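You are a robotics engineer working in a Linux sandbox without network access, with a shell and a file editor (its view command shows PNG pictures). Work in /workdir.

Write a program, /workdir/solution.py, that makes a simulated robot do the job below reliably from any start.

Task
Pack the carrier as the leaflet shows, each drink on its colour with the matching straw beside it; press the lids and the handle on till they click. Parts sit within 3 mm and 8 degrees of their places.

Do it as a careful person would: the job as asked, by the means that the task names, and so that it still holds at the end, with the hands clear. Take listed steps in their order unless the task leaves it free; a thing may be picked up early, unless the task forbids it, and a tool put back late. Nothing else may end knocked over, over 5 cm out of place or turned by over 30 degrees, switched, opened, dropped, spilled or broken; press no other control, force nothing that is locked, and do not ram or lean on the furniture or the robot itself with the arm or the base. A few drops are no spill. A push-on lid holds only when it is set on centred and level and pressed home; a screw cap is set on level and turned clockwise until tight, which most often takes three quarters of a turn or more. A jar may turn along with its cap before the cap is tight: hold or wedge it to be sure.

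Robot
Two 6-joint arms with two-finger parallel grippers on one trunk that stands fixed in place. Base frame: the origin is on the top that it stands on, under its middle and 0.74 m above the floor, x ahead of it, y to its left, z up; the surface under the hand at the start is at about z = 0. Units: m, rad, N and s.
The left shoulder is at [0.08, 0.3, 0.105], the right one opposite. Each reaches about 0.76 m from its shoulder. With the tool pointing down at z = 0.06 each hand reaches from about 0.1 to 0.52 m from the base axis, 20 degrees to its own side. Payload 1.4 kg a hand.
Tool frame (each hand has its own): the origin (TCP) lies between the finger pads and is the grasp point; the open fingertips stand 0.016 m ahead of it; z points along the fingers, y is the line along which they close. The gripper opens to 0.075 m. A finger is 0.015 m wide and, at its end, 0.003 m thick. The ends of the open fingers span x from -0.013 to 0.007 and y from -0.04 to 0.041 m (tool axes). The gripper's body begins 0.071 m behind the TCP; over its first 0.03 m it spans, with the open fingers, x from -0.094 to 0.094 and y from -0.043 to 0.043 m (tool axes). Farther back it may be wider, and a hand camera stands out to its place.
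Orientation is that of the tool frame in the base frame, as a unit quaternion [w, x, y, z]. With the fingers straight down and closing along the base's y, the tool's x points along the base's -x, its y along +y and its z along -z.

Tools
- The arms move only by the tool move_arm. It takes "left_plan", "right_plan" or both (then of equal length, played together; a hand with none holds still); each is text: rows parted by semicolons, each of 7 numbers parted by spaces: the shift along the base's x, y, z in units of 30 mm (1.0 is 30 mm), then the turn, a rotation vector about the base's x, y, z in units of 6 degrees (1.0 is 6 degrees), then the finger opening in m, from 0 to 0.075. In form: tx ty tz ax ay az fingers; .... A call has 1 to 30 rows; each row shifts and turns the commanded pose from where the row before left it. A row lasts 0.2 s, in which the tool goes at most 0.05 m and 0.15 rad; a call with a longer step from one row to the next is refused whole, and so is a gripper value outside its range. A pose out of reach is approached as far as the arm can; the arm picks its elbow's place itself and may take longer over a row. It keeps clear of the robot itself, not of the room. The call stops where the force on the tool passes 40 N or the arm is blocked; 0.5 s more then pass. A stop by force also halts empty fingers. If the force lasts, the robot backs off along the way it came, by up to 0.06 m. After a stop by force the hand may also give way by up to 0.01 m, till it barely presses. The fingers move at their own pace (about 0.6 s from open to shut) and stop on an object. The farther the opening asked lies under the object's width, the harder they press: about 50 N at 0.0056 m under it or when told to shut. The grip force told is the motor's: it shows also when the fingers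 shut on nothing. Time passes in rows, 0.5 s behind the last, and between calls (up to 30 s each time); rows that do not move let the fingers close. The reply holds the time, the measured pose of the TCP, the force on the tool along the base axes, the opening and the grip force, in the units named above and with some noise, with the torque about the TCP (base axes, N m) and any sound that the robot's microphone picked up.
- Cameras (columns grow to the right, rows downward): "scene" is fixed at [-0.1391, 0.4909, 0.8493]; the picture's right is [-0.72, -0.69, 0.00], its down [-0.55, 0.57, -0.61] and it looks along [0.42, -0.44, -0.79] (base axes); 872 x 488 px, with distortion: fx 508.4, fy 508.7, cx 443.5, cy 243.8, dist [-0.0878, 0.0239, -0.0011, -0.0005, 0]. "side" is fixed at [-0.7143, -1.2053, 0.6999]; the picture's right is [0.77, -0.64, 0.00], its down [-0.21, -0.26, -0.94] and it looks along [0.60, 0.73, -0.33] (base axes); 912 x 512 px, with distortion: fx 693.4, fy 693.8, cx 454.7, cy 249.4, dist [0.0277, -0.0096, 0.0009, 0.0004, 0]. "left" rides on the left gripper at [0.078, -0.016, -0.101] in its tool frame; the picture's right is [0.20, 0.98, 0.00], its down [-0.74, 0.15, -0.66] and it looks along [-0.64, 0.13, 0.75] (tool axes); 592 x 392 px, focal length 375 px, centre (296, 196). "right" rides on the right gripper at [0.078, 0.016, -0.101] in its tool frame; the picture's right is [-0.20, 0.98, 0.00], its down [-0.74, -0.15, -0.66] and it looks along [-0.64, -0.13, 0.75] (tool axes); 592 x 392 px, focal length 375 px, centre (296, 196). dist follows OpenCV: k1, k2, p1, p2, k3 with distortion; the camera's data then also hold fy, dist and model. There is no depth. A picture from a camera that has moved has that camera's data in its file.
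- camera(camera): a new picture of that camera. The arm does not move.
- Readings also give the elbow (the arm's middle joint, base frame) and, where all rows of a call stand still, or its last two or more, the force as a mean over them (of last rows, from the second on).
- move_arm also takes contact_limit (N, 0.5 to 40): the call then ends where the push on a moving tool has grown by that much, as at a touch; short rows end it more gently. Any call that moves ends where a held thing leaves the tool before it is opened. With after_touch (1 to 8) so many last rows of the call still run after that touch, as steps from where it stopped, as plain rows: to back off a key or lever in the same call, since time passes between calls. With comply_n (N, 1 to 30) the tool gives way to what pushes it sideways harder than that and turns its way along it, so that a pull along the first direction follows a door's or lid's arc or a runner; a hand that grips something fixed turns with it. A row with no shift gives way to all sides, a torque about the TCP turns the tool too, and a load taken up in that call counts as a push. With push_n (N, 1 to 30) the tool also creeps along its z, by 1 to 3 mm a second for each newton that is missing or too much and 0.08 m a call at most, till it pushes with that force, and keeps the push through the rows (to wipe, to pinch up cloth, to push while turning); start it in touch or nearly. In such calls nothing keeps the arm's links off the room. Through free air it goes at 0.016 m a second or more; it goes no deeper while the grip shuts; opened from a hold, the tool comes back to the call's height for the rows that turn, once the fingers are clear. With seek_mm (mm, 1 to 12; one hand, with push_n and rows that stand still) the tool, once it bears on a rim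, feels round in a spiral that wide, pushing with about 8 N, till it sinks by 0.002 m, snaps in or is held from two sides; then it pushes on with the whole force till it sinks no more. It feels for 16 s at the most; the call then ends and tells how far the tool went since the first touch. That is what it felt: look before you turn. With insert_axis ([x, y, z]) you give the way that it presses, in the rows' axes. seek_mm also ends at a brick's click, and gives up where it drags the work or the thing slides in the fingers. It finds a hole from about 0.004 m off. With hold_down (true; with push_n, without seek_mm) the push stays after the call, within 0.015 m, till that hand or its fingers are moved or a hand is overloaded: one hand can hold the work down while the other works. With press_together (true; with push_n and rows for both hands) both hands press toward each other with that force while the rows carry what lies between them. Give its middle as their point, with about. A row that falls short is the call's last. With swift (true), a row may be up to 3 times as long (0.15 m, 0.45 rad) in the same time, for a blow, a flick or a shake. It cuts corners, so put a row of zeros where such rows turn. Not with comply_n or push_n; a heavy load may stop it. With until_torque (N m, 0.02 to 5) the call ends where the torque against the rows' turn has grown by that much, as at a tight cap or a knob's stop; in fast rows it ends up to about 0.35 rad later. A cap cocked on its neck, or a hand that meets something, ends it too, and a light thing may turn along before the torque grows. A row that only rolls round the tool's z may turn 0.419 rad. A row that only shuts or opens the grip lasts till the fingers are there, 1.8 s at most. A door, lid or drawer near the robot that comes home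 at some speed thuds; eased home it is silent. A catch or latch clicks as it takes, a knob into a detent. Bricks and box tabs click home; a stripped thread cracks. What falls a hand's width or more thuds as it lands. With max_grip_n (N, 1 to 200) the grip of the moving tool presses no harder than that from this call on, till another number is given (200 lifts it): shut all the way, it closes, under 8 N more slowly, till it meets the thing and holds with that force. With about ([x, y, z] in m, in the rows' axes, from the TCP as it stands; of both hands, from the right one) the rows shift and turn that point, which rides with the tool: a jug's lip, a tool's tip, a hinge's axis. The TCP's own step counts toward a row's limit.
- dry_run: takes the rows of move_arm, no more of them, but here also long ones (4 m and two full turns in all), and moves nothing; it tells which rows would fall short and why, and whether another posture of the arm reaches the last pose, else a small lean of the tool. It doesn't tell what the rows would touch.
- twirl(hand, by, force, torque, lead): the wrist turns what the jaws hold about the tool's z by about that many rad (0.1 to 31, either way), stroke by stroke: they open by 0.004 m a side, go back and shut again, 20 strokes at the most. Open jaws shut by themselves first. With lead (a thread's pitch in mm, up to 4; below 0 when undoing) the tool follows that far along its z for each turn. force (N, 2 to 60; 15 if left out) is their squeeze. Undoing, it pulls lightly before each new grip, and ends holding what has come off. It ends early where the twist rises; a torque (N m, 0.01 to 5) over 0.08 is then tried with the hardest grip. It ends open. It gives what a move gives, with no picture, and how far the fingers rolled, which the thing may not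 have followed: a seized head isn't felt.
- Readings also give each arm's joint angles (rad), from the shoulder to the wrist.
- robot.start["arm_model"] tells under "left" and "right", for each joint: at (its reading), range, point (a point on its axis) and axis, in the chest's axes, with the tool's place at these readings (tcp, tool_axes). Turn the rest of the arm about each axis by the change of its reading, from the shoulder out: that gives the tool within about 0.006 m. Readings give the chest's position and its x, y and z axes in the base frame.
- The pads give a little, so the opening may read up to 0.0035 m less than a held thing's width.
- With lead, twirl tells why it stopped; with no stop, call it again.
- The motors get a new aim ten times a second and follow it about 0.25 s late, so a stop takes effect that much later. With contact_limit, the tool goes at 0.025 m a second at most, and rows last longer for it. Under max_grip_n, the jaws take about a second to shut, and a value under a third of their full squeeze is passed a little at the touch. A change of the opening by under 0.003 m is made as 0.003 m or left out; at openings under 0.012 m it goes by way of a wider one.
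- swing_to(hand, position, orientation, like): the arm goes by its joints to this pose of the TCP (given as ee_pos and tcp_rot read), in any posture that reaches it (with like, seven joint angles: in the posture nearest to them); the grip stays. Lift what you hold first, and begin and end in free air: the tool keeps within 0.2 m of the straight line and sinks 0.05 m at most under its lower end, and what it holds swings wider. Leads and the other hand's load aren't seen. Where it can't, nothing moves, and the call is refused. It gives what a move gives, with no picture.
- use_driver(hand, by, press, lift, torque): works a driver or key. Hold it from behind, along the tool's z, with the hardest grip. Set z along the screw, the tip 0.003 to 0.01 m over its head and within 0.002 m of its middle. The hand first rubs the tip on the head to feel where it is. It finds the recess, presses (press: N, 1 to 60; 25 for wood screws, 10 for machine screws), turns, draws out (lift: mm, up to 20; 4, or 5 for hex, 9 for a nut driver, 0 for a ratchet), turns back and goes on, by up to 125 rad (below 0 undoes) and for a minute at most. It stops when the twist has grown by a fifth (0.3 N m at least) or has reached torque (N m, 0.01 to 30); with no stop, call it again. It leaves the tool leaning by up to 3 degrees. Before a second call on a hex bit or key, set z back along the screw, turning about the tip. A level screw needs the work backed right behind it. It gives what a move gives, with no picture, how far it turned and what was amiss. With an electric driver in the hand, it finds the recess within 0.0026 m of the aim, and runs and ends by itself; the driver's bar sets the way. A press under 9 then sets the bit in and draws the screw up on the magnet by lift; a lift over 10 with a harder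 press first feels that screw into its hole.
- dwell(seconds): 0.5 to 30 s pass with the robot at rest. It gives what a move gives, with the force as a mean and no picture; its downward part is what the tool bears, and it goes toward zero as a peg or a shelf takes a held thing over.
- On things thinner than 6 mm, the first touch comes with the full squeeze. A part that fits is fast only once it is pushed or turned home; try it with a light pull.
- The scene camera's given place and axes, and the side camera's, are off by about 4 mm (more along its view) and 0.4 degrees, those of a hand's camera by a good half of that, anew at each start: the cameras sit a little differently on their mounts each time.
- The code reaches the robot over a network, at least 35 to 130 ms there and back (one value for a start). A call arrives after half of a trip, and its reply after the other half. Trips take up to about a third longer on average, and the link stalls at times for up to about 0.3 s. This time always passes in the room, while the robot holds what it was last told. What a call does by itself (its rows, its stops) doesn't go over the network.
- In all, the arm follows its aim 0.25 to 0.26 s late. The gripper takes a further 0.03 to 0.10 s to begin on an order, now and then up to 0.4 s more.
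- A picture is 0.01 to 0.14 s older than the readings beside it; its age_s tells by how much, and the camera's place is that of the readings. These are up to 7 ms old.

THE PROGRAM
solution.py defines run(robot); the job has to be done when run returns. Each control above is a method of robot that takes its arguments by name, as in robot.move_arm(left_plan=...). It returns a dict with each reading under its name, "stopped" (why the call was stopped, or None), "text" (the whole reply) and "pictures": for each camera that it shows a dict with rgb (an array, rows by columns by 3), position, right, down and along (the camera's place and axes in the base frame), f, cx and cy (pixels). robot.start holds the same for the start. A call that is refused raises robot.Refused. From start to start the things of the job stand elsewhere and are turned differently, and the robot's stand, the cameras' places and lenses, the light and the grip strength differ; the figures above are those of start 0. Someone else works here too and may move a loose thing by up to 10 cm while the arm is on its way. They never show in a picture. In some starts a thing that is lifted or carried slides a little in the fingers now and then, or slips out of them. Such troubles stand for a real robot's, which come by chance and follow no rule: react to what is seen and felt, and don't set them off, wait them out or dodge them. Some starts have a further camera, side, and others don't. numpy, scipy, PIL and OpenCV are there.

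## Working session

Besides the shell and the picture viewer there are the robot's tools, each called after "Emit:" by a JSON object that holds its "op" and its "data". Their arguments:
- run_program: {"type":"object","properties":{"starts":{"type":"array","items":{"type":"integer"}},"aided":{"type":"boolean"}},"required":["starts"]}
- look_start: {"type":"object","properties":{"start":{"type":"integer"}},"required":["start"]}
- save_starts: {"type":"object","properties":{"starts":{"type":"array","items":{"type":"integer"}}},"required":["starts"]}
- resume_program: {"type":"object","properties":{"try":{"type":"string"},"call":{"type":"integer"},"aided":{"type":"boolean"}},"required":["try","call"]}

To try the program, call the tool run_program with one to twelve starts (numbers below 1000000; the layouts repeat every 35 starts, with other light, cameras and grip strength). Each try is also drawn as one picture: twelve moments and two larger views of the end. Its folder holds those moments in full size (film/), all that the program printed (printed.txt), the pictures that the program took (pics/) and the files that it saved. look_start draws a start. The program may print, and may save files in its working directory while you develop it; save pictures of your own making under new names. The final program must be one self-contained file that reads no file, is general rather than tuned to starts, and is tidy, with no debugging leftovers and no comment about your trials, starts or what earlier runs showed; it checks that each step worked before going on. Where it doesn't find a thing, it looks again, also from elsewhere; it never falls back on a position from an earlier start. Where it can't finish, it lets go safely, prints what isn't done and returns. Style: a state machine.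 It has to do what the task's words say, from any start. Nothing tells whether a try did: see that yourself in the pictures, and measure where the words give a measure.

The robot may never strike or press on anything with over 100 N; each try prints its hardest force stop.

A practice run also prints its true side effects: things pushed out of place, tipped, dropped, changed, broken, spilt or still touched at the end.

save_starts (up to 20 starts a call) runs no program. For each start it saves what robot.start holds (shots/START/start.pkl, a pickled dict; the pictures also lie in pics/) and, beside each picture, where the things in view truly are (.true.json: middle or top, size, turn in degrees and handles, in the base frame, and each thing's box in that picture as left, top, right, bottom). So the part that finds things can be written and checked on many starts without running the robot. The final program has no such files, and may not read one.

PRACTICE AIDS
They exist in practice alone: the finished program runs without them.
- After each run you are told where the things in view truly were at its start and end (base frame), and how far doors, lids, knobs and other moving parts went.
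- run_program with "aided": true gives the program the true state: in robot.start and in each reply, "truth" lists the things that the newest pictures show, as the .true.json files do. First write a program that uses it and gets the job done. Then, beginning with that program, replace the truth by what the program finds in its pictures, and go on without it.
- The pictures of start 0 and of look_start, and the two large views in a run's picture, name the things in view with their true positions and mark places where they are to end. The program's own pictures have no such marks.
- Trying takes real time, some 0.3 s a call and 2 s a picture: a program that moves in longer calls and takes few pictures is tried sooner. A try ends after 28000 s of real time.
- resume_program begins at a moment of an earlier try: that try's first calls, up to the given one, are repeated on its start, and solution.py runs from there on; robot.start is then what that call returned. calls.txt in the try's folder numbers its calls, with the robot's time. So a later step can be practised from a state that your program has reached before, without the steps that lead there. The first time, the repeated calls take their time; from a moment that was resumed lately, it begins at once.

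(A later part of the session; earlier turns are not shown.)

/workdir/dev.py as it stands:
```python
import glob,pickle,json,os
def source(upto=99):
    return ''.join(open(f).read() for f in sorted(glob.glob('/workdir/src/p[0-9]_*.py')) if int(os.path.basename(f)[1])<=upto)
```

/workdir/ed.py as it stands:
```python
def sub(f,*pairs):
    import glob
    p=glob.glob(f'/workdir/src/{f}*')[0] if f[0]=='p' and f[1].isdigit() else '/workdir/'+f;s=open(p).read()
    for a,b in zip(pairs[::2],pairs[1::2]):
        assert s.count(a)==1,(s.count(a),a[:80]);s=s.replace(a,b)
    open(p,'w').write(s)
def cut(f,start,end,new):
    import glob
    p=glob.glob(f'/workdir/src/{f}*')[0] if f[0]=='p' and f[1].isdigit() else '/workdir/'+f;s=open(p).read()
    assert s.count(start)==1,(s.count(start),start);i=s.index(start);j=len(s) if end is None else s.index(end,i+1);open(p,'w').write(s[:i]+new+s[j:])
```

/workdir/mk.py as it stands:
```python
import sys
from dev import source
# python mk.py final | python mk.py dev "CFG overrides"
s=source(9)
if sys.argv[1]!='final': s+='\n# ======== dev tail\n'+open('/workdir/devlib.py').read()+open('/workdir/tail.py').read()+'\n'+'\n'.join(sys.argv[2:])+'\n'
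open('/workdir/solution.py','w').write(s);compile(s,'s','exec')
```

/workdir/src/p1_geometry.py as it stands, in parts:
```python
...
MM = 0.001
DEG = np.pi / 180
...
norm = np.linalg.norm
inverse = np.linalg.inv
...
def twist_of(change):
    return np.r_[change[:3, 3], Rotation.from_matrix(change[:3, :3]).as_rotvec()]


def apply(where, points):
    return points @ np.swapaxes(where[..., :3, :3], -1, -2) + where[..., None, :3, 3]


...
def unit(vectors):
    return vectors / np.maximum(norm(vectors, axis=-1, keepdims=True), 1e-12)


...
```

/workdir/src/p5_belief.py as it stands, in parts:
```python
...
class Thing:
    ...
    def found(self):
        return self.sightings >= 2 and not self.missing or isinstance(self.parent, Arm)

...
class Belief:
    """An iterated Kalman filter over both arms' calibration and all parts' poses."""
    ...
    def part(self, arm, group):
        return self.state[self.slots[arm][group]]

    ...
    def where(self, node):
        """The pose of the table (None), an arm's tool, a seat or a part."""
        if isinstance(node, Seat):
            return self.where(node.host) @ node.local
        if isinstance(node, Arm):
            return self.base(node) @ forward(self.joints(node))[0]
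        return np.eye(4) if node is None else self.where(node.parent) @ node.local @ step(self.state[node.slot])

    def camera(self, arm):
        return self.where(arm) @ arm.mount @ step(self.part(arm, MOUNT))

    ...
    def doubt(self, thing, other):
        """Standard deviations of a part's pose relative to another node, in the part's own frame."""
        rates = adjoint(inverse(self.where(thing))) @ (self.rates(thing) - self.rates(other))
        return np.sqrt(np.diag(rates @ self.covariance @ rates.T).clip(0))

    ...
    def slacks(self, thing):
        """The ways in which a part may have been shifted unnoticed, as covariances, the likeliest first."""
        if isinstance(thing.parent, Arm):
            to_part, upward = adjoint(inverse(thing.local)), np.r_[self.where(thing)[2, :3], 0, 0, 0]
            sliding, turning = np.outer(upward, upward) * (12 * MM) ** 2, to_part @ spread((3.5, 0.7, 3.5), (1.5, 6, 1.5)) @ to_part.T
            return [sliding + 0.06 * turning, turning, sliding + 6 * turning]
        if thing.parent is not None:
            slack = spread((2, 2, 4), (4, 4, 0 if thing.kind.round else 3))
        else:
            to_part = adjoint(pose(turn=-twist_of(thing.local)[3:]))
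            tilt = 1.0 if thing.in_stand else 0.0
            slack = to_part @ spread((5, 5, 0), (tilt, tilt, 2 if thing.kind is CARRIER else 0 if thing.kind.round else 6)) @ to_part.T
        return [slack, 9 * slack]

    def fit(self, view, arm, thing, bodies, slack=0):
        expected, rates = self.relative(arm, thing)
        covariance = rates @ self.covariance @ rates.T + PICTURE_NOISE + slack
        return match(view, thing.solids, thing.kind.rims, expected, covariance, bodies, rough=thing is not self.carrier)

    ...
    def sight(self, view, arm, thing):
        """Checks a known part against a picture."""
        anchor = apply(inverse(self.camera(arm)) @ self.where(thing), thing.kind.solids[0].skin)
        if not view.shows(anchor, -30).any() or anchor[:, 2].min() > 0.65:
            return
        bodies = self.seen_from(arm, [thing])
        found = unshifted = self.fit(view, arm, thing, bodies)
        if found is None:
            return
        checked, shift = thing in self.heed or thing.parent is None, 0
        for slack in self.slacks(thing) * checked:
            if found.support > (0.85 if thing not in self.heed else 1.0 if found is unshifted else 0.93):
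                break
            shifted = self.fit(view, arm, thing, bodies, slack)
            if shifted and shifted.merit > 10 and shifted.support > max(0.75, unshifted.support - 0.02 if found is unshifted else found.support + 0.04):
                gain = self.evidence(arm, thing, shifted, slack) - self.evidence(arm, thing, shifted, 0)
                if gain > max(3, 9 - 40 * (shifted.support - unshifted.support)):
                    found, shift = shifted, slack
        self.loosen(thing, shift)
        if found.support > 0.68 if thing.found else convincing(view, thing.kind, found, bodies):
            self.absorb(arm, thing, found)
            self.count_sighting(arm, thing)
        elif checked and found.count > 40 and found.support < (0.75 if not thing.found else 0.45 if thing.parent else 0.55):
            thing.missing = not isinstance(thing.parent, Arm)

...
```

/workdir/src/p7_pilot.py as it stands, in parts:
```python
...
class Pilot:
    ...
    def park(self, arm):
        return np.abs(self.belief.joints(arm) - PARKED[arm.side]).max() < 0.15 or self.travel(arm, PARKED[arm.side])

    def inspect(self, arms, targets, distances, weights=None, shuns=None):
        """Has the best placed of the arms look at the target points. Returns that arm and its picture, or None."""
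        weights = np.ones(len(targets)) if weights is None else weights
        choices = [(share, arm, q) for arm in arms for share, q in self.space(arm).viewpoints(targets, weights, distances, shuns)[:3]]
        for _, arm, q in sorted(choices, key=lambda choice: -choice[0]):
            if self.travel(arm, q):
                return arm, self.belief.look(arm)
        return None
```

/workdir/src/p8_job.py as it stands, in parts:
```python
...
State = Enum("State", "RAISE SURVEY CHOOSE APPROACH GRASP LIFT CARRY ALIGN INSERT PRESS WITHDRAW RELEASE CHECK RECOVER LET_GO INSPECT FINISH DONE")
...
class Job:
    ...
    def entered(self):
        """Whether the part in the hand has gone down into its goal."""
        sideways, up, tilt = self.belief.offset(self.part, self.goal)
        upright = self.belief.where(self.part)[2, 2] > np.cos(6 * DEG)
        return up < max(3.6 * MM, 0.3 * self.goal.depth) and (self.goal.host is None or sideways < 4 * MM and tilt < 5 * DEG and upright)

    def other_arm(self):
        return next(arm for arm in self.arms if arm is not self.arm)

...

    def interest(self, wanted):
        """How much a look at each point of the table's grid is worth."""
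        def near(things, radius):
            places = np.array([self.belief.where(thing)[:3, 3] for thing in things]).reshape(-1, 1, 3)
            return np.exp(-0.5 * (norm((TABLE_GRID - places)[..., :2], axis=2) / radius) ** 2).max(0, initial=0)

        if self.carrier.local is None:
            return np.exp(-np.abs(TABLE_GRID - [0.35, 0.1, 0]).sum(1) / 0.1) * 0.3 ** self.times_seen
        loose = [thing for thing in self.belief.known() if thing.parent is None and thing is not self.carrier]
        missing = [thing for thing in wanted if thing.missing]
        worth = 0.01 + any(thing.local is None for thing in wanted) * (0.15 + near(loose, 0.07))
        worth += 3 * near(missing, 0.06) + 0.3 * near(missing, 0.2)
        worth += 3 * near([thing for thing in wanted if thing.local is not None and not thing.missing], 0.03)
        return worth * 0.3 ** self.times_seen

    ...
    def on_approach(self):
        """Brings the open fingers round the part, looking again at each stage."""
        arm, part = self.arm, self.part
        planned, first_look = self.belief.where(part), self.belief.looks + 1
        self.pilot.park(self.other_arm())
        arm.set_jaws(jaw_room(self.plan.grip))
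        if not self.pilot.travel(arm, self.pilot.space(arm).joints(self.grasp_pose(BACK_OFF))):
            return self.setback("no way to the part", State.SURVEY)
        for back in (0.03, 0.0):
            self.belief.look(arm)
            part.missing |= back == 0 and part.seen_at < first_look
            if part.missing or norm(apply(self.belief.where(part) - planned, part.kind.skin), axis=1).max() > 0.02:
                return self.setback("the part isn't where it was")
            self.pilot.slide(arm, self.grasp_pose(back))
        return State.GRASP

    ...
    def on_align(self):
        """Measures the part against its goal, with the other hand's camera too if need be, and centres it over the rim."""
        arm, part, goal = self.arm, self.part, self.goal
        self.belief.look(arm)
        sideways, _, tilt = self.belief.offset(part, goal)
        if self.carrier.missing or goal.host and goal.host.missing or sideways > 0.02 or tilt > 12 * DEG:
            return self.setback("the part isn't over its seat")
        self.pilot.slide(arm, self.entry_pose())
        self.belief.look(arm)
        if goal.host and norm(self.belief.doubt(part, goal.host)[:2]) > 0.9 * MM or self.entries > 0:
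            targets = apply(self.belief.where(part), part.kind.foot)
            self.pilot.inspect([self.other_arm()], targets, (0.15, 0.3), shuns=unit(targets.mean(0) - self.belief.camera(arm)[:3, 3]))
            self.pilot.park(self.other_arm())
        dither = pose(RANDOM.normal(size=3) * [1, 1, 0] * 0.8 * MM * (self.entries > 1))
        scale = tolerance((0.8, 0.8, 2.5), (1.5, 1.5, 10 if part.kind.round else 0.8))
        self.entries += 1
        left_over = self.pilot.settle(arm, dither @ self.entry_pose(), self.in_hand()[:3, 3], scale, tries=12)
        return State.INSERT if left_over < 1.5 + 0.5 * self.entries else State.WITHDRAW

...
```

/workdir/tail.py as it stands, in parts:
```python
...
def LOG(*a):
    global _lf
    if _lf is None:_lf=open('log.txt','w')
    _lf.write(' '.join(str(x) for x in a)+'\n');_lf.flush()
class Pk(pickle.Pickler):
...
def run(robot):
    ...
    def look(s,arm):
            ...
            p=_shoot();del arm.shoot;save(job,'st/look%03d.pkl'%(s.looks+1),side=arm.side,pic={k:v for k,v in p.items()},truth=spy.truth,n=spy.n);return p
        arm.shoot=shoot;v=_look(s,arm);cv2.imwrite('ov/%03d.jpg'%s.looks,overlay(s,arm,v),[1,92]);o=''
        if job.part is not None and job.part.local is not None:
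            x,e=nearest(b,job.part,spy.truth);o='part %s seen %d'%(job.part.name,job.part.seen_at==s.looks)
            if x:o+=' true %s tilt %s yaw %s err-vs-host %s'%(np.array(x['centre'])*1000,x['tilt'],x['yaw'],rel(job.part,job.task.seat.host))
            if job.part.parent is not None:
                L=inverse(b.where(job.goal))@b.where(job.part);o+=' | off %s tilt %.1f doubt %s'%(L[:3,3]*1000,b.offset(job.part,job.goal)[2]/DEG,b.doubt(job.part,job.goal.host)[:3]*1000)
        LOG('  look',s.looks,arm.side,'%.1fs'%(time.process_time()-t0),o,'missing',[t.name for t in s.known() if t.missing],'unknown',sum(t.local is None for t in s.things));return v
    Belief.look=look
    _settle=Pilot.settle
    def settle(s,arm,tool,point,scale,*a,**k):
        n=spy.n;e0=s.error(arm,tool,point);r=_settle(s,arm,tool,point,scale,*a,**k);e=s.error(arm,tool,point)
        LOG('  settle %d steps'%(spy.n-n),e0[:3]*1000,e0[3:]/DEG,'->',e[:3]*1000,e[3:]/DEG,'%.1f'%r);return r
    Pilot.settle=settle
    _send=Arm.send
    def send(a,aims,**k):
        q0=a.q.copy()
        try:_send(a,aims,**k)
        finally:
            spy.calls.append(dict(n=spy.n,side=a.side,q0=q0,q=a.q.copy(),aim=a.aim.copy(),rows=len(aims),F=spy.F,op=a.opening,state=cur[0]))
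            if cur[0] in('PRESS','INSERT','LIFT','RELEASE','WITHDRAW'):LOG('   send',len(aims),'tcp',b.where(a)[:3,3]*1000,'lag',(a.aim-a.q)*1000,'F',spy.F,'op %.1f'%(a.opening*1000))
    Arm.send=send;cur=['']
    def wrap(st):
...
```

```bash
cd /workdir && python - <<'E'
from ed import *
sub('p5','''"""The ways in which a part may have been shifted unnoticed, as covariances, the likeliest first."""''','''"""The ways in which a part may have been shifted unnoticed: a covariance, and the support under which it is tried."""
        heeded = 1.01 if thing in self.heed else 0.85''',
'return [sliding + 0.06 * turning, turning, sliding + 6 * turning]','return [(sliding + 0.06 * turning, heeded), (turning, heeded), (sliding + 6 * turning, 0.7)]',
'return [slack, 9 * slack]','return [(slack, heeded), (9 * slack, 0.7)]',
'''        for slack in self.slacks(thing) * checked:
            if found.support > (0.85 if thing not in self.heed else 1.0 if found is unshifted else 0.93):
                break
            shifted = self.fit(view, arm, thing, bodies, slack)
''','''        for slack, tried_under in self.slacks(thing) * checked:
            shifted = found.support < tried_under and self.fit(view, arm, thing, bodies, slack)
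''')
sub('p8','''        if goal.host and norm(self.belief.doubt(part, goal.host)[:2]) > 0.9 * MM or self.entries > 0:
            targets = apply(self.belief.where(part), part.kind.foot)
            self.pilot.inspect([self.other_arm()], targets, (0.15, 0.3), shuns=unit(targets.mean(0) - self.belief.camera(arm)[:3, 3]))
            self.pilot.park(self.other_arm())
''','''        if self.in_doubt() or self.entries > 0:
            self.look_from_aside()
''','''    def interest(self, wanted):''','''    def in_doubt(self):
        return self.goal.host is not None and norm(self.belief.doubt(self.part, self.goal.host)[:2]) > 0.9 * MM

    def look_from_aside(self):
        """Has the free hand look at the held part's foot, across the other camera's line of sight."""
        targets = apply(self.belief.where(self.part), self.part.kind.foot)
        self.pilot.inspect([self.other_arm()], targets, (0.15, 0.3), shuns=unit(targets.mean(0) - self.belief.camera(self.arm)[:3, 3]))
        self.pilot.park(self.other_arm())

    def interest(self, wanted):''','''        self.belief.look(arm)
        if not self.entered():
            return State.WITHDRAW
''','''        self.belief.look(arm)
        if not self.entered() and self.in_doubt():
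            self.look_from_aside()
        if not self.entered():
            return State.WITHDRAW
''','''part.missing |= back == 0 and part.seen_at < first_look''','''part.missing |= back == 0 and part.parent is None and part.seen_at < first_look''')
sub('tail.py','''    Belief.look=look
''','''    Belief.look=look
    _sight=Belief.sight
    def sight(s,view,arm,t):
        w0=inverse(s.where(t.parent))@s.where(t);_sight(s,view,arm,t);d=twist_of(inverse(w0)@inverse(s.where(t.parent))@s.where(t))
        if t.sightings>3 and (norm(d[:3])>4*MM or norm(d[3:5])>3*DEG):LOG('  SHIFT',t.name,'held' if isinstance(t.parent,Arm) else 'seat' if t.parent else 'table',d[:3]*1000,d[3:]/DEG)
    Belief.sight=sight
''')
E
python mk.py dev MAX_REC=12 && cat sm.py
```

```text
# python sm.py runs... : per task state sequence
import sys,re
AB=dict(APPROACH='A',GRASP='G',LIFT='l',CARRY='c',ALIGN='a',INSERT='I',PRESS='P',RELEASE='R',CHECK='k',RECOVER='!',LET_GO='X',WITHDRAW='w',SURVEY='s',INSPECT='N',FINISH='F',CHOOSE='',RAISE='')
for r in sys.argv[1:]:
    out=[];cur=None
    for l in open(f'runs/{r}/log.txt'):
        m=re.match(r'^([A-Z_]+) call (\d+) t (\d+) ?(.*)',l)
        if m:
            if m[1]=='APPROACH':
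                k=re.match(r'(.*) (left|right) lean (-?\d+)',m[4]);n=k[1].replace('lid of the ','L-').replace(' drink','').replace(' straw','/')
                out.append(f'{n}:{k[2][0]}{k[3]}{"*" if "SPOT" in m[4] else ""} ')
            if not out:out.append('')
            out[-1]+=AB[m[1]]
        elif 'heard: snap' in l:out[-1]+='+'
        elif 'Traceback' in l:out[-1]+='CRASH'
    out=[re.sub(r's{4,}',lambda m:'s%d'%len(m[0]),o).replace('AGlcaI','.').replace('Rks','') for o in out]
    print(r,' | '.join(out))
```

Emit:
{"op": "run_program", "data": {"starts": [9,11,12,13,15,16,17,18,19,20], "aided": true}}

```text
start 9: the program ran to its end; ended at 1535 s after 902 calls; force stops 1, the hardest at 40 N; side effects: drinks lid3 is still touched; picture: runs/015_start9/film.png
truly, at the start (base frame, m): cup carrier middle [0.366, 0.069, 0.022], turned -79.0 degrees; jelly drink middle [0.247, 0.36, 0.046], turned -90.0 degrees; wide straw middle [0.47, -0.235, 0.078], turned -90.0 degrees; jelly drink middle [0.333, 0.475, 0.046], turned -90.0 degrees; wide straw middle [0.47, -0.145, 0.078], turned -90.0 degrees; jelly drink middle [0.332, 0.36, 0.046], turned -90.0 degrees; wide straw middle [0.47, -0.28, 0.078], turned -90.0 degrees; jelly drink middle [0.248, 0.475, 0.046], turned -90.0 degrees; wide straw middle [0.47, -0.19, 0.078], turned -90.0 degrees; tall ice pack middle [0.428, 0.474, 0.038], turned -90.0 degrees; syrup bottle middle [0.427, 0.359, 0.039], turned -90.0 degrees; drink lid middle [0.265, -0.157, 0.014], turned -90.0 degrees; drink lid middle [0.265, -0.245, 0.014], turned -90.0 degrees; drink lid middle [0.36, -0.157, 0.014], turned -90.0 degrees; drink lid middle [0.36, -0.245, 0.014], turned -90.0 degrees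; carrier handle middle [0.38, -0.33, 0.074], turned -90.0 degrees
truly, at the end (base frame, m): cup carrier middle [0.363, 0.072, 0.022], turned -81.0 degrees; jelly drink middle [0.394, 0.14, 0.05], turned -141.0 degrees; wide straw middle [0.41, 0.192, 0.082], turned -21.0 degrees; jelly drink middle [0.415, 0.019, 0.05], turned -155.0 degrees; wide straw middle [0.447, -0.027, 0.082], turned -50.0 degrees; jelly drink middle [0.31, 0.126, 0.05], turned -170.0 degrees; wide straw middle [0.279, 0.171, 0.082], turned 25.0 degrees; jelly drink middle [0.398, -0.158, 0.049], turned 94.0 degrees; wide straw middle [0.316, -0.048, 0.082], turned -50.0 degrees; tall ice pack middle [0.362, 0.073, 0.042], turned -80.0 degrees; syrup bottle middle [0.375, -0.025, 0.047], turned -131.0 degrees; drink lid middle [0.394, 0.14, 0.097], turned 10.0 degrees; drink lid middle [0.31, 0.126, 0.097], turned -21.0 degrees; drink lid middle [0.415, 0.019, 0.097], turned -96.0 degrees; drink lid middle [0.388, -0.176, 0.092], turned -160.0 degrees; carrier handle middle [0.363, 0.072, 0.078], turned -81.0 degrees
lid of the blue drink: set down, to be gripped anew
lid of the blue drink: the right arm stopped in row 1 (right hand): the force on the tool passed its limit at 40 N (the readings are from after the stop); the commanded pose is now the measured one
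lid of the blue drink: the part isn't over its seat
lid of the blue drink: the part isn't over its seat
lid of the blue drink: the part isn't over its seat
lid of the blue drink: the part isn't over its seat
lid of the blue drink: the part isn't over its seat
lid of the blue drink: the part isn't over its seat
lid of the blue drink: no way to the seat
lid of the blue drink: no way to the seat
lid of the blue drink: the part isn't over its seat
lid of the blue drink: the part isn't over its seat
lid of the blue drink: the part isn't over its seat
not done: blue drink
not done: lid of the blue drink
done 13 calls 902 looks 241

start 11: the program ran to its end; ended at 780 s after 487 calls; force stops 0; side effects: none; picture: runs/015_start11/film.png
truly, at the start (base frame, m): cup carrier middle [0.321, 0.181, 0.022], turned 167.0 degrees; jelly drink middle [0.202, 0.495, 0.046], turned -100.0 degrees; wide straw middle [0.47, -0.085, 0.078], turned -90.0 degrees; jelly drink middle [0.305, 0.594, 0.046], turned -100.0 degrees; wide straw middle [0.47, 0.005, 0.078], turned -90.0 degrees; jelly drink middle [0.286, 0.481, 0.046], turned -100.0 degrees; wide straw middle [0.47, -0.13, 0.078], turned -90.0 degrees; jelly drink middle [0.221, 0.609, 0.046], turned -100.0 degrees; wide straw middle [0.47, -0.04, 0.078], turned -90.0 degrees; tall ice pack middle [0.399, 0.578, 0.038], turned -100.0 degrees; syrup bottle middle [0.379, 0.465, 0.039], turned -100.0 degrees; drink lid middle [0.265, -0.007, 0.014], turned -90.0 degrees; drink lid middle [0.265, -0.095, 0.014], turned -90.0 degrees; drink lid middle [0.36, -0.007, 0.014], turned -90.0 degrees; drink lid middle [0.36, -0.095, 0.014], turned -90.0 degrees; carrier handle middle [0.38, -0.18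, 0.074], turned -90.0 degrees
truly, at the end (base frame, m): cup carrier middle [0.321, 0.181, 0.022], turned 167.0 degrees; jelly drink middle [0.37, 0.125, 0.05], turned 173.0 degrees; wide straw middle [0.416, 0.092, 0.082], turned -58.0 degrees; jelly drink middle [0.251, 0.152, 0.05], turned 172.0 degrees; wide straw middle [0.199, 0.141, 0.082], turned -43.0 degrees; jelly drink middle [0.389, 0.209, 0.05], turned -161.0 degrees; wide straw middle [0.445, 0.221, 0.082], turned -88.0 degrees; jelly drink middle [0.27, 0.235, 0.05], turned 173.0 degrees; wide straw middle [0.227, 0.27, 0.082], turned -58.0 degrees; tall ice pack middle [0.321, 0.181, 0.042], turned 167.0 degrees; syrup bottle middle [0.217, 0.205, 0.043], turned 173.0 degrees; drink lid middle [0.37, 0.125, 0.097], turned -58.0 degrees; drink lid middle [0.27, 0.235, 0.097], turned -14.0 degrees; drink lid middle [0.389, 0.209, 0.097], turned -60.0 degrees; drink lid middle [0.251, 0.152, 0.097], turned -118.0 degrees; carrier handle middle [0.321, 0.181, 0.078], turned -13.0 degrees
done 15 calls 487 looks 145

start 12: the program ran to its end; ended at 836 s after 513 calls; force stops 0; side effects: none; picture: runs/015_start12/film.png
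truly, at the start (base frame, m): cup carrier middle [0.325, 0.199, 0.022], turned -176.0 degrees; jelly drink middle [0.245, 0.436, 0.046], turned -72.0 degrees; wide straw middle [0.47, -0.085, 0.078], turned -90.0 degrees; jelly drink middle [0.29, 0.572, 0.046], turned -72.0 degrees; wide straw middle [0.47, 0.005, 0.078], turned -90.0 degrees; jelly drink middle [0.326, 0.463, 0.046], turned -72.0 degrees; wide straw middle [0.47, -0.13, 0.078], turned -90.0 degrees; jelly drink middle [0.209, 0.545, 0.046], turned -72.0 degrees; wide straw middle [0.47, -0.04, 0.078], turned -90.0 degrees; tall ice pack middle [0.38, 0.602, 0.038], turned -72.0 degrees; syrup bottle middle [0.416, 0.492, 0.039], turned -72.0 degrees; drink lid middle [0.265, -0.007, 0.014], turned -90.0 degrees; drink lid middle [0.265, -0.095, 0.014], turned -90.0 degrees; drink lid middle [0.36, -0.007, 0.014], turned -90.0 degrees; drink lid middle [0.36, -0.095, 0.014], turned -90.0 degrees; carrier handle middle [0.38, -0.18, 0.074], turned -90.0 degrees
truly, at the end (base frame, m): cup carrier middle [0.326, 0.199, 0.022], turned -176.0 degrees; jelly drink middle [0.389, 0.161, 0.05], turned -125.0 degrees; wide straw middle [0.441, 0.141, 0.082], turned -41.0 degrees; jelly drink middle [0.267, 0.151, 0.05], turned -158.0 degrees; wide straw middle [0.219, 0.125, 0.082], turned -71.0 degrees; jelly drink middle [0.383, 0.245, 0.05], turned -113.0 degrees; wide straw middle [0.431, 0.272, 0.082], turned -26.0 degrees; jelly drink middle [0.263, 0.237, 0.05], turned -142.0 degrees; wide straw middle [0.211, 0.257, 0.082], turned -56.0 degrees; tall ice pack middle [0.325, 0.199, 0.042], turned -176.0 degrees; syrup bottle middle [0.218, 0.192, 0.043], turned -143.0 degrees; drink lid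 middle [0.383, 0.245, 0.097], turned -58.0 degrees; drink lid middle [0.267, 0.151, 0.097], turned -38.0 degrees; drink lid middle [0.389, 0.161, 0.097], turned -86.0 degrees; drink lid middle [0.263, 0.237, 0.097], turned -101.0 degrees; carrier handle middle [0.326, 0.199, 0.078], turned 4.0 degrees
handle: the right arm stopped in row 3 (right hand): the arm was blocked; the commanded pose is now the measured one
done 15 calls 513 looks 147

start 13: the program ran to its end; ended at 780 s after 502 calls; force stops 0; side effects: none; picture: runs/015_start13/film.png
truly, at the start (base frame, m): cup carrier middle [0.386, 0.226, 0.022], turned -87.0 degrees; jelly drink middle [0.238, 0.472, 0.046], turned -78.0 degrees; wide straw middle [0.47, -0.085, 0.078], turned -90.0 degrees; jelly drink middle [0.298, 0.602, 0.046], turned -78.0 degrees; wide straw middle [0.47, 0.005, 0.078], turned -90.0 degrees; jelly drink middle [0.322, 0.489, 0.046], turned -78.0 degrees; wide straw middle [0.47, -0.13, 0.078], turned -90.0 degrees; jelly drink middle [0.215, 0.585, 0.046], turned -78.0 degrees; wide straw middle [0.47, -0.04, 0.078], turned -90.0 degrees; tall ice pack middle [0.391, 0.621, 0.038], turned -78.0 degrees; syrup bottle middle [0.415, 0.509, 0.039], turned -78.0 degrees; drink lid middle [0.265, -0.007, 0.014], turned -90.0 degrees; drink lid middle [0.265, -0.095, 0.014], turned -90.0 degrees; drink lid middle [0.36, -0.007, 0.014], turned -90.0 degrees; drink lid middle [0.36, -0.095, 0.014], turned -90.0 degrees; carrier handle middle [0.38, -0.18, 0.074], turned -90.0 degrees
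truly, at the end (base frame, m): cup carrier middle [0.386, 0.226, 0.022], turned -87.0 degrees; jelly drink middle [0.425, 0.289, 0.05], turned -120.0 degrees; wide straw middle [0.447, 0.34, 0.082], turned -73.0 degrees; jelly drink middle [0.431, 0.167, 0.05], turned -136.0 degrees; wide straw middle [0.458, 0.118, 0.082], turned -58.0 degrees; jelly drink middle [0.339, 0.285, 0.05], turned -105.0 degrees; wide straw middle [0.316, 0.334, 0.082], turned -26.0 degrees; jelly drink middle [0.345, 0.164, 0.05], turned -166.0 degrees; wide straw middle [0.325, 0.113, 0.082], turned -58.0 degrees; tall ice pack middle [0.386, 0.226, 0.042], turned -88.0 degrees; syrup bottle middle [0.39, 0.119, 0.043], turned 164.0 degrees; drink lid middle [0.425, 0.289, 0.097], turned -12.0 degrees; drink lid middle [0.339, 0.285, 0.097], turned -10.0 degrees; drink lid middle [0.431, 0.167, 0.097], turned -74.0 degrees; carrier handle middle [0.386, 0.226, 0.078], turned -87.0 degrees; drinks tray middle [0.31, 0.543, 0.009], turned -78.0 degrees
handle: set down, to be gripped anew
done 15 calls 502 looks 140

start 15: the program ran to its end; ended at 823 s after 490 calls; force stops 0; side effects: none; picture: runs/015_start15/film.png
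truly, at the start (base frame, m): cup carrier middle [0.335, 0.055, 0.022], turned -174.0 degrees; jelly drink middle [0.26, 0.284, 0.046], turned -83.0 degrees; wide straw middle [0.47, -0.285, 0.078], turned -90.0 degrees; jelly drink middle [0.33, 0.409, 0.046], turned -83.0 degrees; wide straw middle [0.47, -0.195, 0.078], turned -90.0 degrees; jelly drink middle [0.344, 0.295, 0.046], turned -83.0 degrees; wide straw middle [0.47, -0.33, 0.078], turned -90.0 degrees; jelly drink middle [0.246, 0.399, 0.046], turned -83.0 degrees; wide straw middle [0.47, -0.24, 0.078], turned -90.0 degrees; tall ice pack middle [0.424, 0.421, 0.038], turned -83.0 degrees; syrup bottle middle [0.438, 0.306, 0.039], turned -83.0 degrees; drink lid middle [0.265, -0.207, 0.014], turned -90.0 degrees; drink lid middle [0.265, -0.295, 0.014], turned -90.0 degrees; drink lid middle [0.36, -0.207, 0.014], turned -90.0 degrees; drink lid middle [0.36, -0.295, 0.014], turned -90.0 degrees; carrier handle middle [0.38, -0.38, 0.074], turned -90.0 degrees
truly, at the end (base frame, m): cup carrier middle [0.335, 0.055, 0.022], turned -174.0 degrees; jelly drink middle [0.4, 0.021, 0.05], turned -121.0 degrees; wide straw middle [0.453, 0.001, 0.082], turned -54.0 degrees; jelly drink middle [0.278, 0.008, 0.05], turned -152.0 degrees; wide straw middle [0.232, -0.022, 0.082], turned -54.0 degrees; jelly drink middle [0.39, 0.106, 0.05], turned -91.0 degrees; wide straw middle [0.438, 0.133, 0.082], turned -8.0 degrees; jelly drink middle [0.269, 0.093, 0.05], turned -166.0 degrees; wide straw middle [0.217, 0.109, 0.082], turned -38.0 degrees; tall ice pack middle [0.334, 0.056, 0.042], turned -174.0 degrees; syrup bottle middle [0.229, 0.044, 0.043], turned 13.0 degrees; drink lid middle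 [0.39, 0.106, 0.097], turned -86.0 degrees; drink lid middle [0.278, 0.008, 0.097], turned -41.0 degrees; drink lid middle [0.4, 0.021, 0.097], turned -85.0 degrees; drink lid middle [0.269, 0.093, 0.097], turned -7.0 degrees; carrier handle middle [0.335, 0.055, 0.078], turned 6.0 degrees
done 15 calls 490 looks 137

start 16: the program ran to its end; ended at 879 s after 543 calls; force stops 0; side effects: none; picture: runs/015_start16/film.png
truly, at the start (base frame, m): cup carrier middle [0.347, 0.208, 0.022], turned -89.0 degrees; jelly drink middle [0.191, 0.482, 0.046], turned -96.0 degrees; wide straw middle [0.47, -0.085, 0.078], turned -90.0 degrees; jelly drink middle [0.288, 0.587, 0.046], turned -96.0 degrees; wide straw middle [0.47, 0.005, 0.078], turned -90.0 degrees; jelly drink middle [0.276, 0.473, 0.046], turned -96.0 degrees; wide straw middle [0.47, -0.13, 0.078], turned -90.0 degrees; jelly drink middle [0.204, 0.597, 0.046], turned -96.0 degrees; wide straw middle [0.47, -0.04, 0.078], turned -90.0 degrees; tall ice pack middle [0.383, 0.577, 0.038], turned -96.0 degrees; syrup bottle middle [0.37, 0.463, 0.039], turned -96.0 degrees; drink lid middle [0.265, -0.007, 0.014], turned -90.0 degrees; drink lid middle [0.265, -0.095, 0.014], turned -90.0 degrees; drink lid middle [0.36, -0.007, 0.014], turned -90.0 degrees; drink lid middle [0.36, -0.095, 0.014], turned -90.0 degrees; carrier handle middle [0.38, -0.18, 0.074], turned -90.0 degrees
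truly, at the end (base frame, m): cup carrier middle [0.347, 0.208, 0.022], turned -89.0 degrees; jelly drink middle [0.389, 0.27, 0.05], turned -126.0 degrees; wide straw middle [0.411, 0.32, 0.082], turned -74.0 degrees; jelly drink middle [0.391, 0.148, 0.05], turned -170.0 degrees; wide straw middle [0.416, 0.098, 0.082], turned -59.0 degrees; jelly drink middle [0.304, 0.269, 0.05], turned -155.0 degrees; wide straw middle [0.279, 0.318, 0.082], turned -15.0 degrees; jelly drink middle [0.307, 0.146, 0.05], turned 175.0 degrees; wide straw middle [0.284, 0.096, 0.082], turned -59.0 degrees; tall ice pack middle [0.347, 0.209, 0.042], turned -89.0 degrees; syrup bottle middle [0.35, 0.101, 0.043], turned -125.0 degrees; drink lid middle [0.389, 0.27, 0.097], turned -11.0 degrees; drink lid middle [0.307, 0.146, 0.097], turned -86.0 degrees; drink lid middle [0.391, 0.148, 0.097], turned -87.0 degrees; drink lid middle [0.304, 0.269, 0.097], turned -72.0 degrees; carrier handle middle [0.347, 0.208, 0.078], turned -89.0 degrees
handle: set down, to be gripped anew
done 15 calls 543 looks 156

start 17: the program ran to its end; ended at 821 s after 500 calls; force stops 0; side effects: none; picture: runs/015_start17/film.png
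truly, at the start (base frame, m): cup carrier middle [0.378, -0.077, 0.022], turned -105.0 degrees; jelly drink middle [0.211, 0.218, 0.046], turned -93.0 degrees; wide straw middle [0.467, -0.394, 0.078], turned -91.0 degrees; jelly drink middle [0.302, 0.328, 0.046], turned -93.0 degrees; wide straw middle [0.468, -0.304, 0.078], turned -91.0 degrees; jelly drink middle [0.296, 0.214, 0.046], turned -93.0 degrees; wide straw middle [0.466, -0.439, 0.078], turned -91.0 degrees; jelly drink middle [0.217, 0.333, 0.046], turned -93.0 degrees; wide straw middle [0.468, -0.349, 0.078], turned -91.0 degrees; tall ice pack middle [0.397, 0.323, 0.038], turned -93.0 degrees; syrup bottle middle [0.39, 0.208, 0.039], turned -93.0 degrees; drink lid middle [0.263, -0.312, 0.014], turned -91.0 degrees; drink lid middle [0.261, -0.4, 0.014], turned -91.0 degrees; drink lid middle [0.358, -0.313, 0.014], turned -91.0 degrees; drink lid middle [0.356, -0.401, 0.014], turned -91.0 degrees; carrier handle middle [0.375, -0.487, 0.074], turned -91.0 degrees
truly, at the end (base frame, m): cup carrier middle [0.378, -0.077, 0.022], turned -105.0 degrees; jelly drink middle [0.434, -0.028, 0.05], turned -139.0 degrees; wide straw middle [0.471, 0.013, 0.082], turned -46.0 degrees; jelly drink middle [0.405, -0.147, 0.05], turned -154.0 degrees; wide straw middle [0.413, -0.201, 0.082], turned 74.0 degrees; jelly drink middle [0.353, -0.005, 0.05], turned -123.0 degrees; wide straw middle [0.344, 0.047, 0.082], turned -16.0 degrees; jelly drink middle [0.321, -0.123, 0.05], turned 162.0 degrees; wide straw middle [0.285, -0.167, 0.082], turned -59.0 degrees; tall ice pack middle [0.377, -0.077, 0.042], turned -105.0 degrees; syrup bottle middle [0.35, -0.181, 0.043], turned -139.0 degrees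; drink lid middle [0.405, -0.147, 0.097], turned -91.0 degrees; drink lid middle [0.321, -0.123, 0.097], turned -92.0 degrees; drink lid middle [0.434, -0.028, 0.097], turned -48.0 degrees; drink lid middle [0.353, -0.005, 0.097], turned -47.0 degrees; carrier handle middle [0.378, -0.077, 0.078], turned -105.0 degrees
done 15 calls 500 looks 138

start 18: the program ran to its end; ended at 800 s after 511 calls; force stops 0; side effects: none; picture: runs/015_start18/film.png
truly, at the start (base frame, m): cup carrier middle [0.354, 0.221, 0.022], turned 76.0 degrees; jelly drink middle [0.23, 0.483, 0.046], turned -76.0 degrees; wide straw middle [0.47, -0.085, 0.078], turned -90.0 degrees; jelly drink middle [0.284, 0.615, 0.046], turned -76.0 degrees; wide straw middle [0.47, 0.005, 0.078], turned -90.0 degrees; jelly drink middle [0.313, 0.504, 0.046], turned -76.0 degrees; wide straw middle [0.47, -0.13, 0.078], turned -90.0 degrees; jelly drink middle [0.202, 0.594, 0.046], turned -76.0 degrees; wide straw middle [0.47, -0.04, 0.078], turned -90.0 degrees; tall ice pack middle [0.376, 0.639, 0.038], turned -76.0 degrees; syrup bottle middle [0.405, 0.527, 0.039], turned -76.0 degrees; drink lid middle [0.265, -0.007, 0.014], turned -90.0 degrees; drink lid middle [0.265, -0.095, 0.014], turned -90.0 degrees; drink lid middle [0.36, -0.007, 0.014], turned -90.0 degrees; drink lid middle [0.36, -0.095, 0.014], turned -90.0 degrees; carrier handle middle [0.38, -0.18, 0.074], turned -90.0 degrees
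truly, at the end (base frame, m): cup carrier middle [0.354, 0.221, 0.022], turned 76.0 degrees; jelly drink middle [0.297, 0.173, 0.05], turned -149.0 degrees; wide straw middle [0.264, 0.128, 0.082], turned -59.0 degrees; jelly drink middle [0.325, 0.291, 0.05], turned -134.0 degrees; wide straw middle [0.316, 0.344, 0.082], turned 1.0 degrees; jelly drink middle [0.38, 0.152, 0.05], turned -149.0 degrees; wide straw middle [0.392, 0.097, 0.082], turned -119.0 degrees; jelly drink middle [0.409, 0.27, 0.05], turned -120.0 degrees; wide straw middle [0.445, 0.314, 0.082], turned -73.0 degrees; tall ice pack middle [0.353, 0.221, 0.042], turned -104.0 degrees; syrup bottle middle [0.379, 0.324, 0.043], turned -134.0 degrees; drink lid middle [0.38, 0.152, 0.097], turned -28.0 degrees; drink lid middle [0.297, 0.173, 0.097], turned -28.0 degrees; drink lid middle [0.409, 0.27, 0.097], turned -43.0 degrees; drink lid middle [0.325, 0.291, 0.097], turned -86.0 degrees; carrier handle middle [0.354, 0.221, 0.078], turned -104.0 degrees
handle: set down, to be gripped anew
done 15 calls 511 looks 141

start 19: the program ran to its end; ended at 819 s after 503 calls; force stops 0; side effects: none; picture: runs/015_start19/film.png
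truly, at the start (base frame, m): cup carrier middle [0.36, 0.08, 0.022], turned 176.0 degrees; jelly drink middle [0.252, 0.356, 0.046], turned -84.0 degrees; wide straw middle [0.47, -0.235, 0.078], turned -90.0 degrees; jelly drink middle [0.325, 0.479, 0.046], turned -84.0 degrees; wide straw middle [0.47, -0.145, 0.078], turned -90.0 degrees; jelly drink middle [0.337, 0.365, 0.046], turned -84.0 degrees; wide straw middle [0.47, -0.28, 0.078], turned -90.0 degrees; jelly drink middle [0.241, 0.47, 0.046], turned -84.0 degrees; wide straw middle [0.47, -0.19, 0.078], turned -90.0 degrees; tall ice pack middle [0.42, 0.489, 0.038], turned -84.0 degrees; syrup bottle middle [0.431, 0.375, 0.039], turned -84.0 degrees; drink lid middle [0.265, -0.157, 0.014], turned -90.0 degrees; drink lid middle [0.265, -0.245, 0.014], turned -90.0 degrees; drink lid middle [0.36, -0.157, 0.014], turned -90.0 degrees; drink lid middle [0.36, -0.245, 0.014], turned -90.0 degrees; carrier handle middle [0.38, -0.33, 0.074], turned -90.0 degrees
truly, at the end (base frame, m): cup carrier middle [0.36, 0.08, 0.022], turned 176.0 degrees; jelly drink middle [0.416, 0.034, 0.05], turned -133.0 degrees; wide straw middle [0.466, 0.006, 0.082], turned -63.0 degrees; jelly drink middle [0.296, 0.043, 0.05], turned -163.0 degrees; wide straw middle [0.245, 0.022, 0.082], turned -80.0 degrees; jelly drink middle [0.423, 0.119, 0.05], turned -117.0 degrees; wide straw middle [0.476, 0.138, 0.082], turned -34.0 degrees; jelly drink middle [0.304, 0.127, 0.05], turned -148.0 degrees; wide straw middle [0.254, 0.154, 0.082], turned -34.0 degrees; tall ice pack middle [0.359, 0.081, 0.042], turned 175.0 degrees; syrup bottle middle [0.252, 0.089, 0.043], turned -148.0 degrees; drink lid middle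 [0.416, 0.034, 0.097], turned -49.0 degrees; drink lid middle [0.304, 0.127, 0.097], turned -33.0 degrees; drink lid middle [0.423, 0.119, 0.097], turned -77.0 degrees; drink lid middle [0.296, 0.043, 0.097], turned -51.0 degrees; carrier handle middle [0.36, 0.08, 0.078], turned -4.0 degrees
done 15 calls 503 looks 142

start 20: the program ran to its end; ended at 789 s after 498 calls; force stops 0; side effects: none; picture: runs/015_start20/film.png
truly, at the start (base frame, m): cup carrier middle [0.333, 0.191, 0.022], turned -6.0 degrees; jelly drink middle [0.186, 0.482, 0.046], turned -97.0 degrees; wide straw middle [0.47, -0.085, 0.078], turned -90.0 degrees; jelly drink middle [0.284, 0.586, 0.046], turned -97.0 degrees; wide straw middle [0.47, 0.005, 0.078], turned -90.0 degrees; jelly drink middle [0.27, 0.471, 0.046], turned -97.0 degrees; wide straw middle [0.47, -0.13, 0.078], turned -90.0 degrees; jelly drink middle [0.2, 0.596, 0.046], turned -97.0 degrees; wide straw middle [0.47, -0.04, 0.078], turned -90.0 degrees; tall ice pack middle [0.379, 0.574, 0.038], turned -97.0 degrees; syrup bottle middle [0.365, 0.46, 0.039], turned -97.0 degrees; drink lid middle [0.265, -0.007, 0.014], turned -90.0 degrees; drink lid middle [0.265, -0.095, 0.014], turned -90.0 degrees; drink lid middle [0.36, -0.007, 0.014], turned -90.0 degrees; drink lid middle [0.36, -0.095, 0.014], turned -90.0 degrees; carrier handle middle [0.38, -0.18, 0.074], turned -90.0 degrees
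truly, at the end (base frame, m): cup carrier middle [0.333, 0.191, 0.022], turned -6.0 degrees; jelly drink middle [0.275, 0.239, 0.05], turned -148.0 degrees; wide straw middle [0.229, 0.268, 0.082], turned -36.0 degrees; jelly drink middle [0.398, 0.228, 0.05], turned -148.0 degrees; wide straw middle [0.451, 0.245, 0.082], turned -36.0 degrees; jelly drink middle [0.267, 0.155, 0.05], turned -178.0 degrees; wide straw middle [0.217, 0.136, 0.082], turned -51.0 degrees; jelly drink middle [0.39, 0.143, 0.05], turned -177.0 degrees; wide straw middle [0.437, 0.113, 0.082], turned -51.0 degrees; tall ice pack middle [0.333, 0.191, 0.042], turned 174.0 degrees; syrup bottle middle [0.439, 0.18, 0.043], turned -133.0 degrees; drink lid middle [0.39, 0.143, 0.097], turned -83.0 degrees; drink lid middle [0.275, 0.239, 0.097], turned -51.0 degrees; drink lid middle [0.398, 0.228, 0.097], turned -54.0 degrees; drink lid middle [0.267, 0.155, 0.097], turned -113.0 degrees; carrier handle middle [0.333, 0.191, 0.078], turned -6.0 degrees
handle: the right arm stopped in row 3 (right hand): the arm was blocked; the commanded pose is now the measured one
done 15 calls 498 looks 136
```

```bash
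cd /workdir && python sm.py $(ls runs | grep ^015) && for r in $(ls runs | grep ^015); do echo $r $(grep -c SHIFT runs/$r/log.txt); grep SHIFT runs/$r/log.txt | head -6 | cut -c1-100; done
```

```text
015_start11 s12 | yellow:l7 . | pink:l7 . | blue:l7 . | green:l7 . | L-yellow:l15 .P+ | L-pink:l15 .P+ | L-blue:l15 .P+ | L-green:l22 .P+ | ice pack:l15 . | bottle:l15 . | yellow/:l53 . | pink/:r38 . | blue/:r45 .waIwaI | green/:r30 . | handle:r38 .P+NF
015_start12 s12 | pink:l7 . | yellow:l7 . | green:l7 . | blue:l7 . | L-pink:l15 .P+ | L-yellow:l15 .P+ | L-green:l15 .P+ | L-blue:l22 .waIP+ | ice pack:l15 . | bottle:l15 . | pink/:r45 .waI | yellow/:l45 . | green/:l38 . | blue/:r45 . | handle:r45 .P+!NF
015_start13 s10 | green:l15 . | pink:l7 . | blue:l7 . | yellow:l7 . | L-green:l15 .P+ | L-pink:l15 .P+ | L-blue:l22 .P+ | L-yellow:l15 .P+ | bottle:l7 . | ice pack:l15 . | green/:l38 . | pink/:l53 . | blue/:r30 . | yellow/:l45 . | handle:l68 .P | handle:l22 AGP+NF
015_start15 s11 | pink:l15 . | yellow:l7 . | green:l7 . | blue:l7 . | L-pink:r22 .P+ | L-yellow:l22 .P+ | L-green:r15 .P+ | L-blue:r22 .P+ | ice pack:l22 . | bottle:l-7 . | pink/:r38 . | yellow/:r45 . | green/:r-15 . | blue/:r22 . | handle:r30 .P+NF
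015_start16 s11 | green:l15 . | pink:l7 . | blue:l7 . | yellow:l7 . | L-green:l15 .P+ | L-pink:l15 .P+ | L-blue:l15 .waIP+ | L-yellow:l22 .waIP+ | bottle:l-0 . | ice pack:l22 . | green/:l38 . | pink/:l53 . | blue/:r22 . | yellow/:l45 .waI | handle:l68 .P | handle:l22 AGP+NF
015_start17 s9 | pink:l22 . | green:l38 . | yellow:l15 . | blue:l22 . | L-pink:r22 .P+ | L-green:r15 .P+ | L-yellow:r15 .P+ | L-blue:r7 .P+ | ice pack:l22 . | bottle:l38 . | pink/:r38 . | green/:r-15 . | yellow/:r22 . | blue/:r15 . | handle:r22 .P+NF
015_start18 s9 | blue:l7 . | yellow:l7 . | green:l7 . | pink:l7 . | L-blue:l15 .P+ | L-yellow:l15 .P+ | L-green:l22 .P+ | L-pink:l15 .P+ | bottle:l-7 . | ice pack:l15 . | blue/:l38 . | yellow/:r30 . | green/:l30 . | pink/:r22 . | handle:l68 .P | handle:l15 AGP+NF
015_start19 s11 | yellow:l7 . | pink:l15 . | blue:l-0 . | green:l7 . | L-yellow:l22 .P+ | L-pink:l15 .P+ | L-blue:r22 .waIP+ | L-green:r15 .P+ | ice pack:l15 . | bottle:l15 . | yellow/:r53 . | pink/:r38 . | blue/:r30 . | green/:r15 . | handle:r30 .P+NF
015_start20 s10 | green:l7 . | blue:l7 . | pink:l7 . | yellow:l7 . | L-green:l15 .P+ | L-blue:l15 .P+ | L-pink:l15 .P+ | L-yellow:l22 .P+ | bottle:l7 . | ice pack:l15 . | green/:l38 . | blue/:l38 . | pink/:l45 . | yellow/:r22 . | handle:r45 .P+!NF
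015_start9 s11 | green:l15 . | pink:l7 . | blue:l7 . | yellow:l-0 . | L-green:r22 .P+ | L-pink:l15 .P+ | L-blue:r15 .P+ | L-yellow:r22 .P+ | bottle:l15 . | ice pack:l15 . | green/:r30 . | pink/:r53 AGlcawaIwaI | blue/:r15 . | yellow/:r30 . | handle:r30 .waIP+Ns | L-blue:r15 AGPwaIwawaIwaIP | L-blue:r15 AGPwaIP!sca!sscaIwa!sca!sca!sca!X!sss | L-blue:r15 AGlca!s41c!sc!sca!ssca!ssca
015_start11 2
  SHIFT yellow drink held [ -1.   -2.2 -20.5] [-0.5  0.4 -0. ]
  SHIFT yellow drink seat [-0.2  2.4  7.2] [ 4.4  0.1 -0. ]
015_start12 2
  SHIFT green drink seat [ 2.6  0.3 -4. ] [ 0.1 -4.  -0. ]
  SHIFT blue drink seat [ 0.6 -0.3 -0.3] [ 0.1  5.6 -0. ]
015_start13 0
015_start15 3
  SHIFT handle table [ 5.5  5.8 -0. ] [ 0.1  2.4 12.5]
  SHIFT handle table [ 6.9 -1.2  0.3] [-0.3 -0.4  0.9]
  SHIFT handle table [-13.1  -5.1  -0.7] [ -0.3  -1.4 -14.3]
015_start16 2
  SHIFT yellow drink seat [-0.6  0.3  0.7] [-1.4  2.7 -0. ]
  SHIFT ice pack held [ 0.  -0.7 -4. ] [-0.2  0.1 -0.1]
015_start17 2
  SHIFT ice pack held [ 0.2 -0.4 -4.2] [-0.7 -0.2  0.1]
  SHIFT handle held [-1.  -1.1 -5.5] [-0.4  0.4 -0. ]
015_start18 0
015_start19 0
015_start20 1
  SHIFT carrier table [-3.1  2.8  0. ] [0.  0.  0.5]
015_start9 22
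  SHIFT lid 3 seat [-0.8  1.2 -2.2] [10.5  2.8  0. ]
  SHIFT lid 3 seat [ 0.6 -0.6  1.9] [-11.4  -1.9  -0. ]
  SHIFT blue drink seat [-2.3  0.2  4.4] [0.3 0.1 0. ]
  SHIFT blue drink seat [-17.4   7.1 -10.8] [ 1.9  3.6 -0. ]
  SHIFT blue drink seat [ 3.7 -1.9  1.5] [1.6 2.2 0. ]
  SHIFT blue drink seat [-9.7  5.2 15.3] [3.3 6.  0. ]
```

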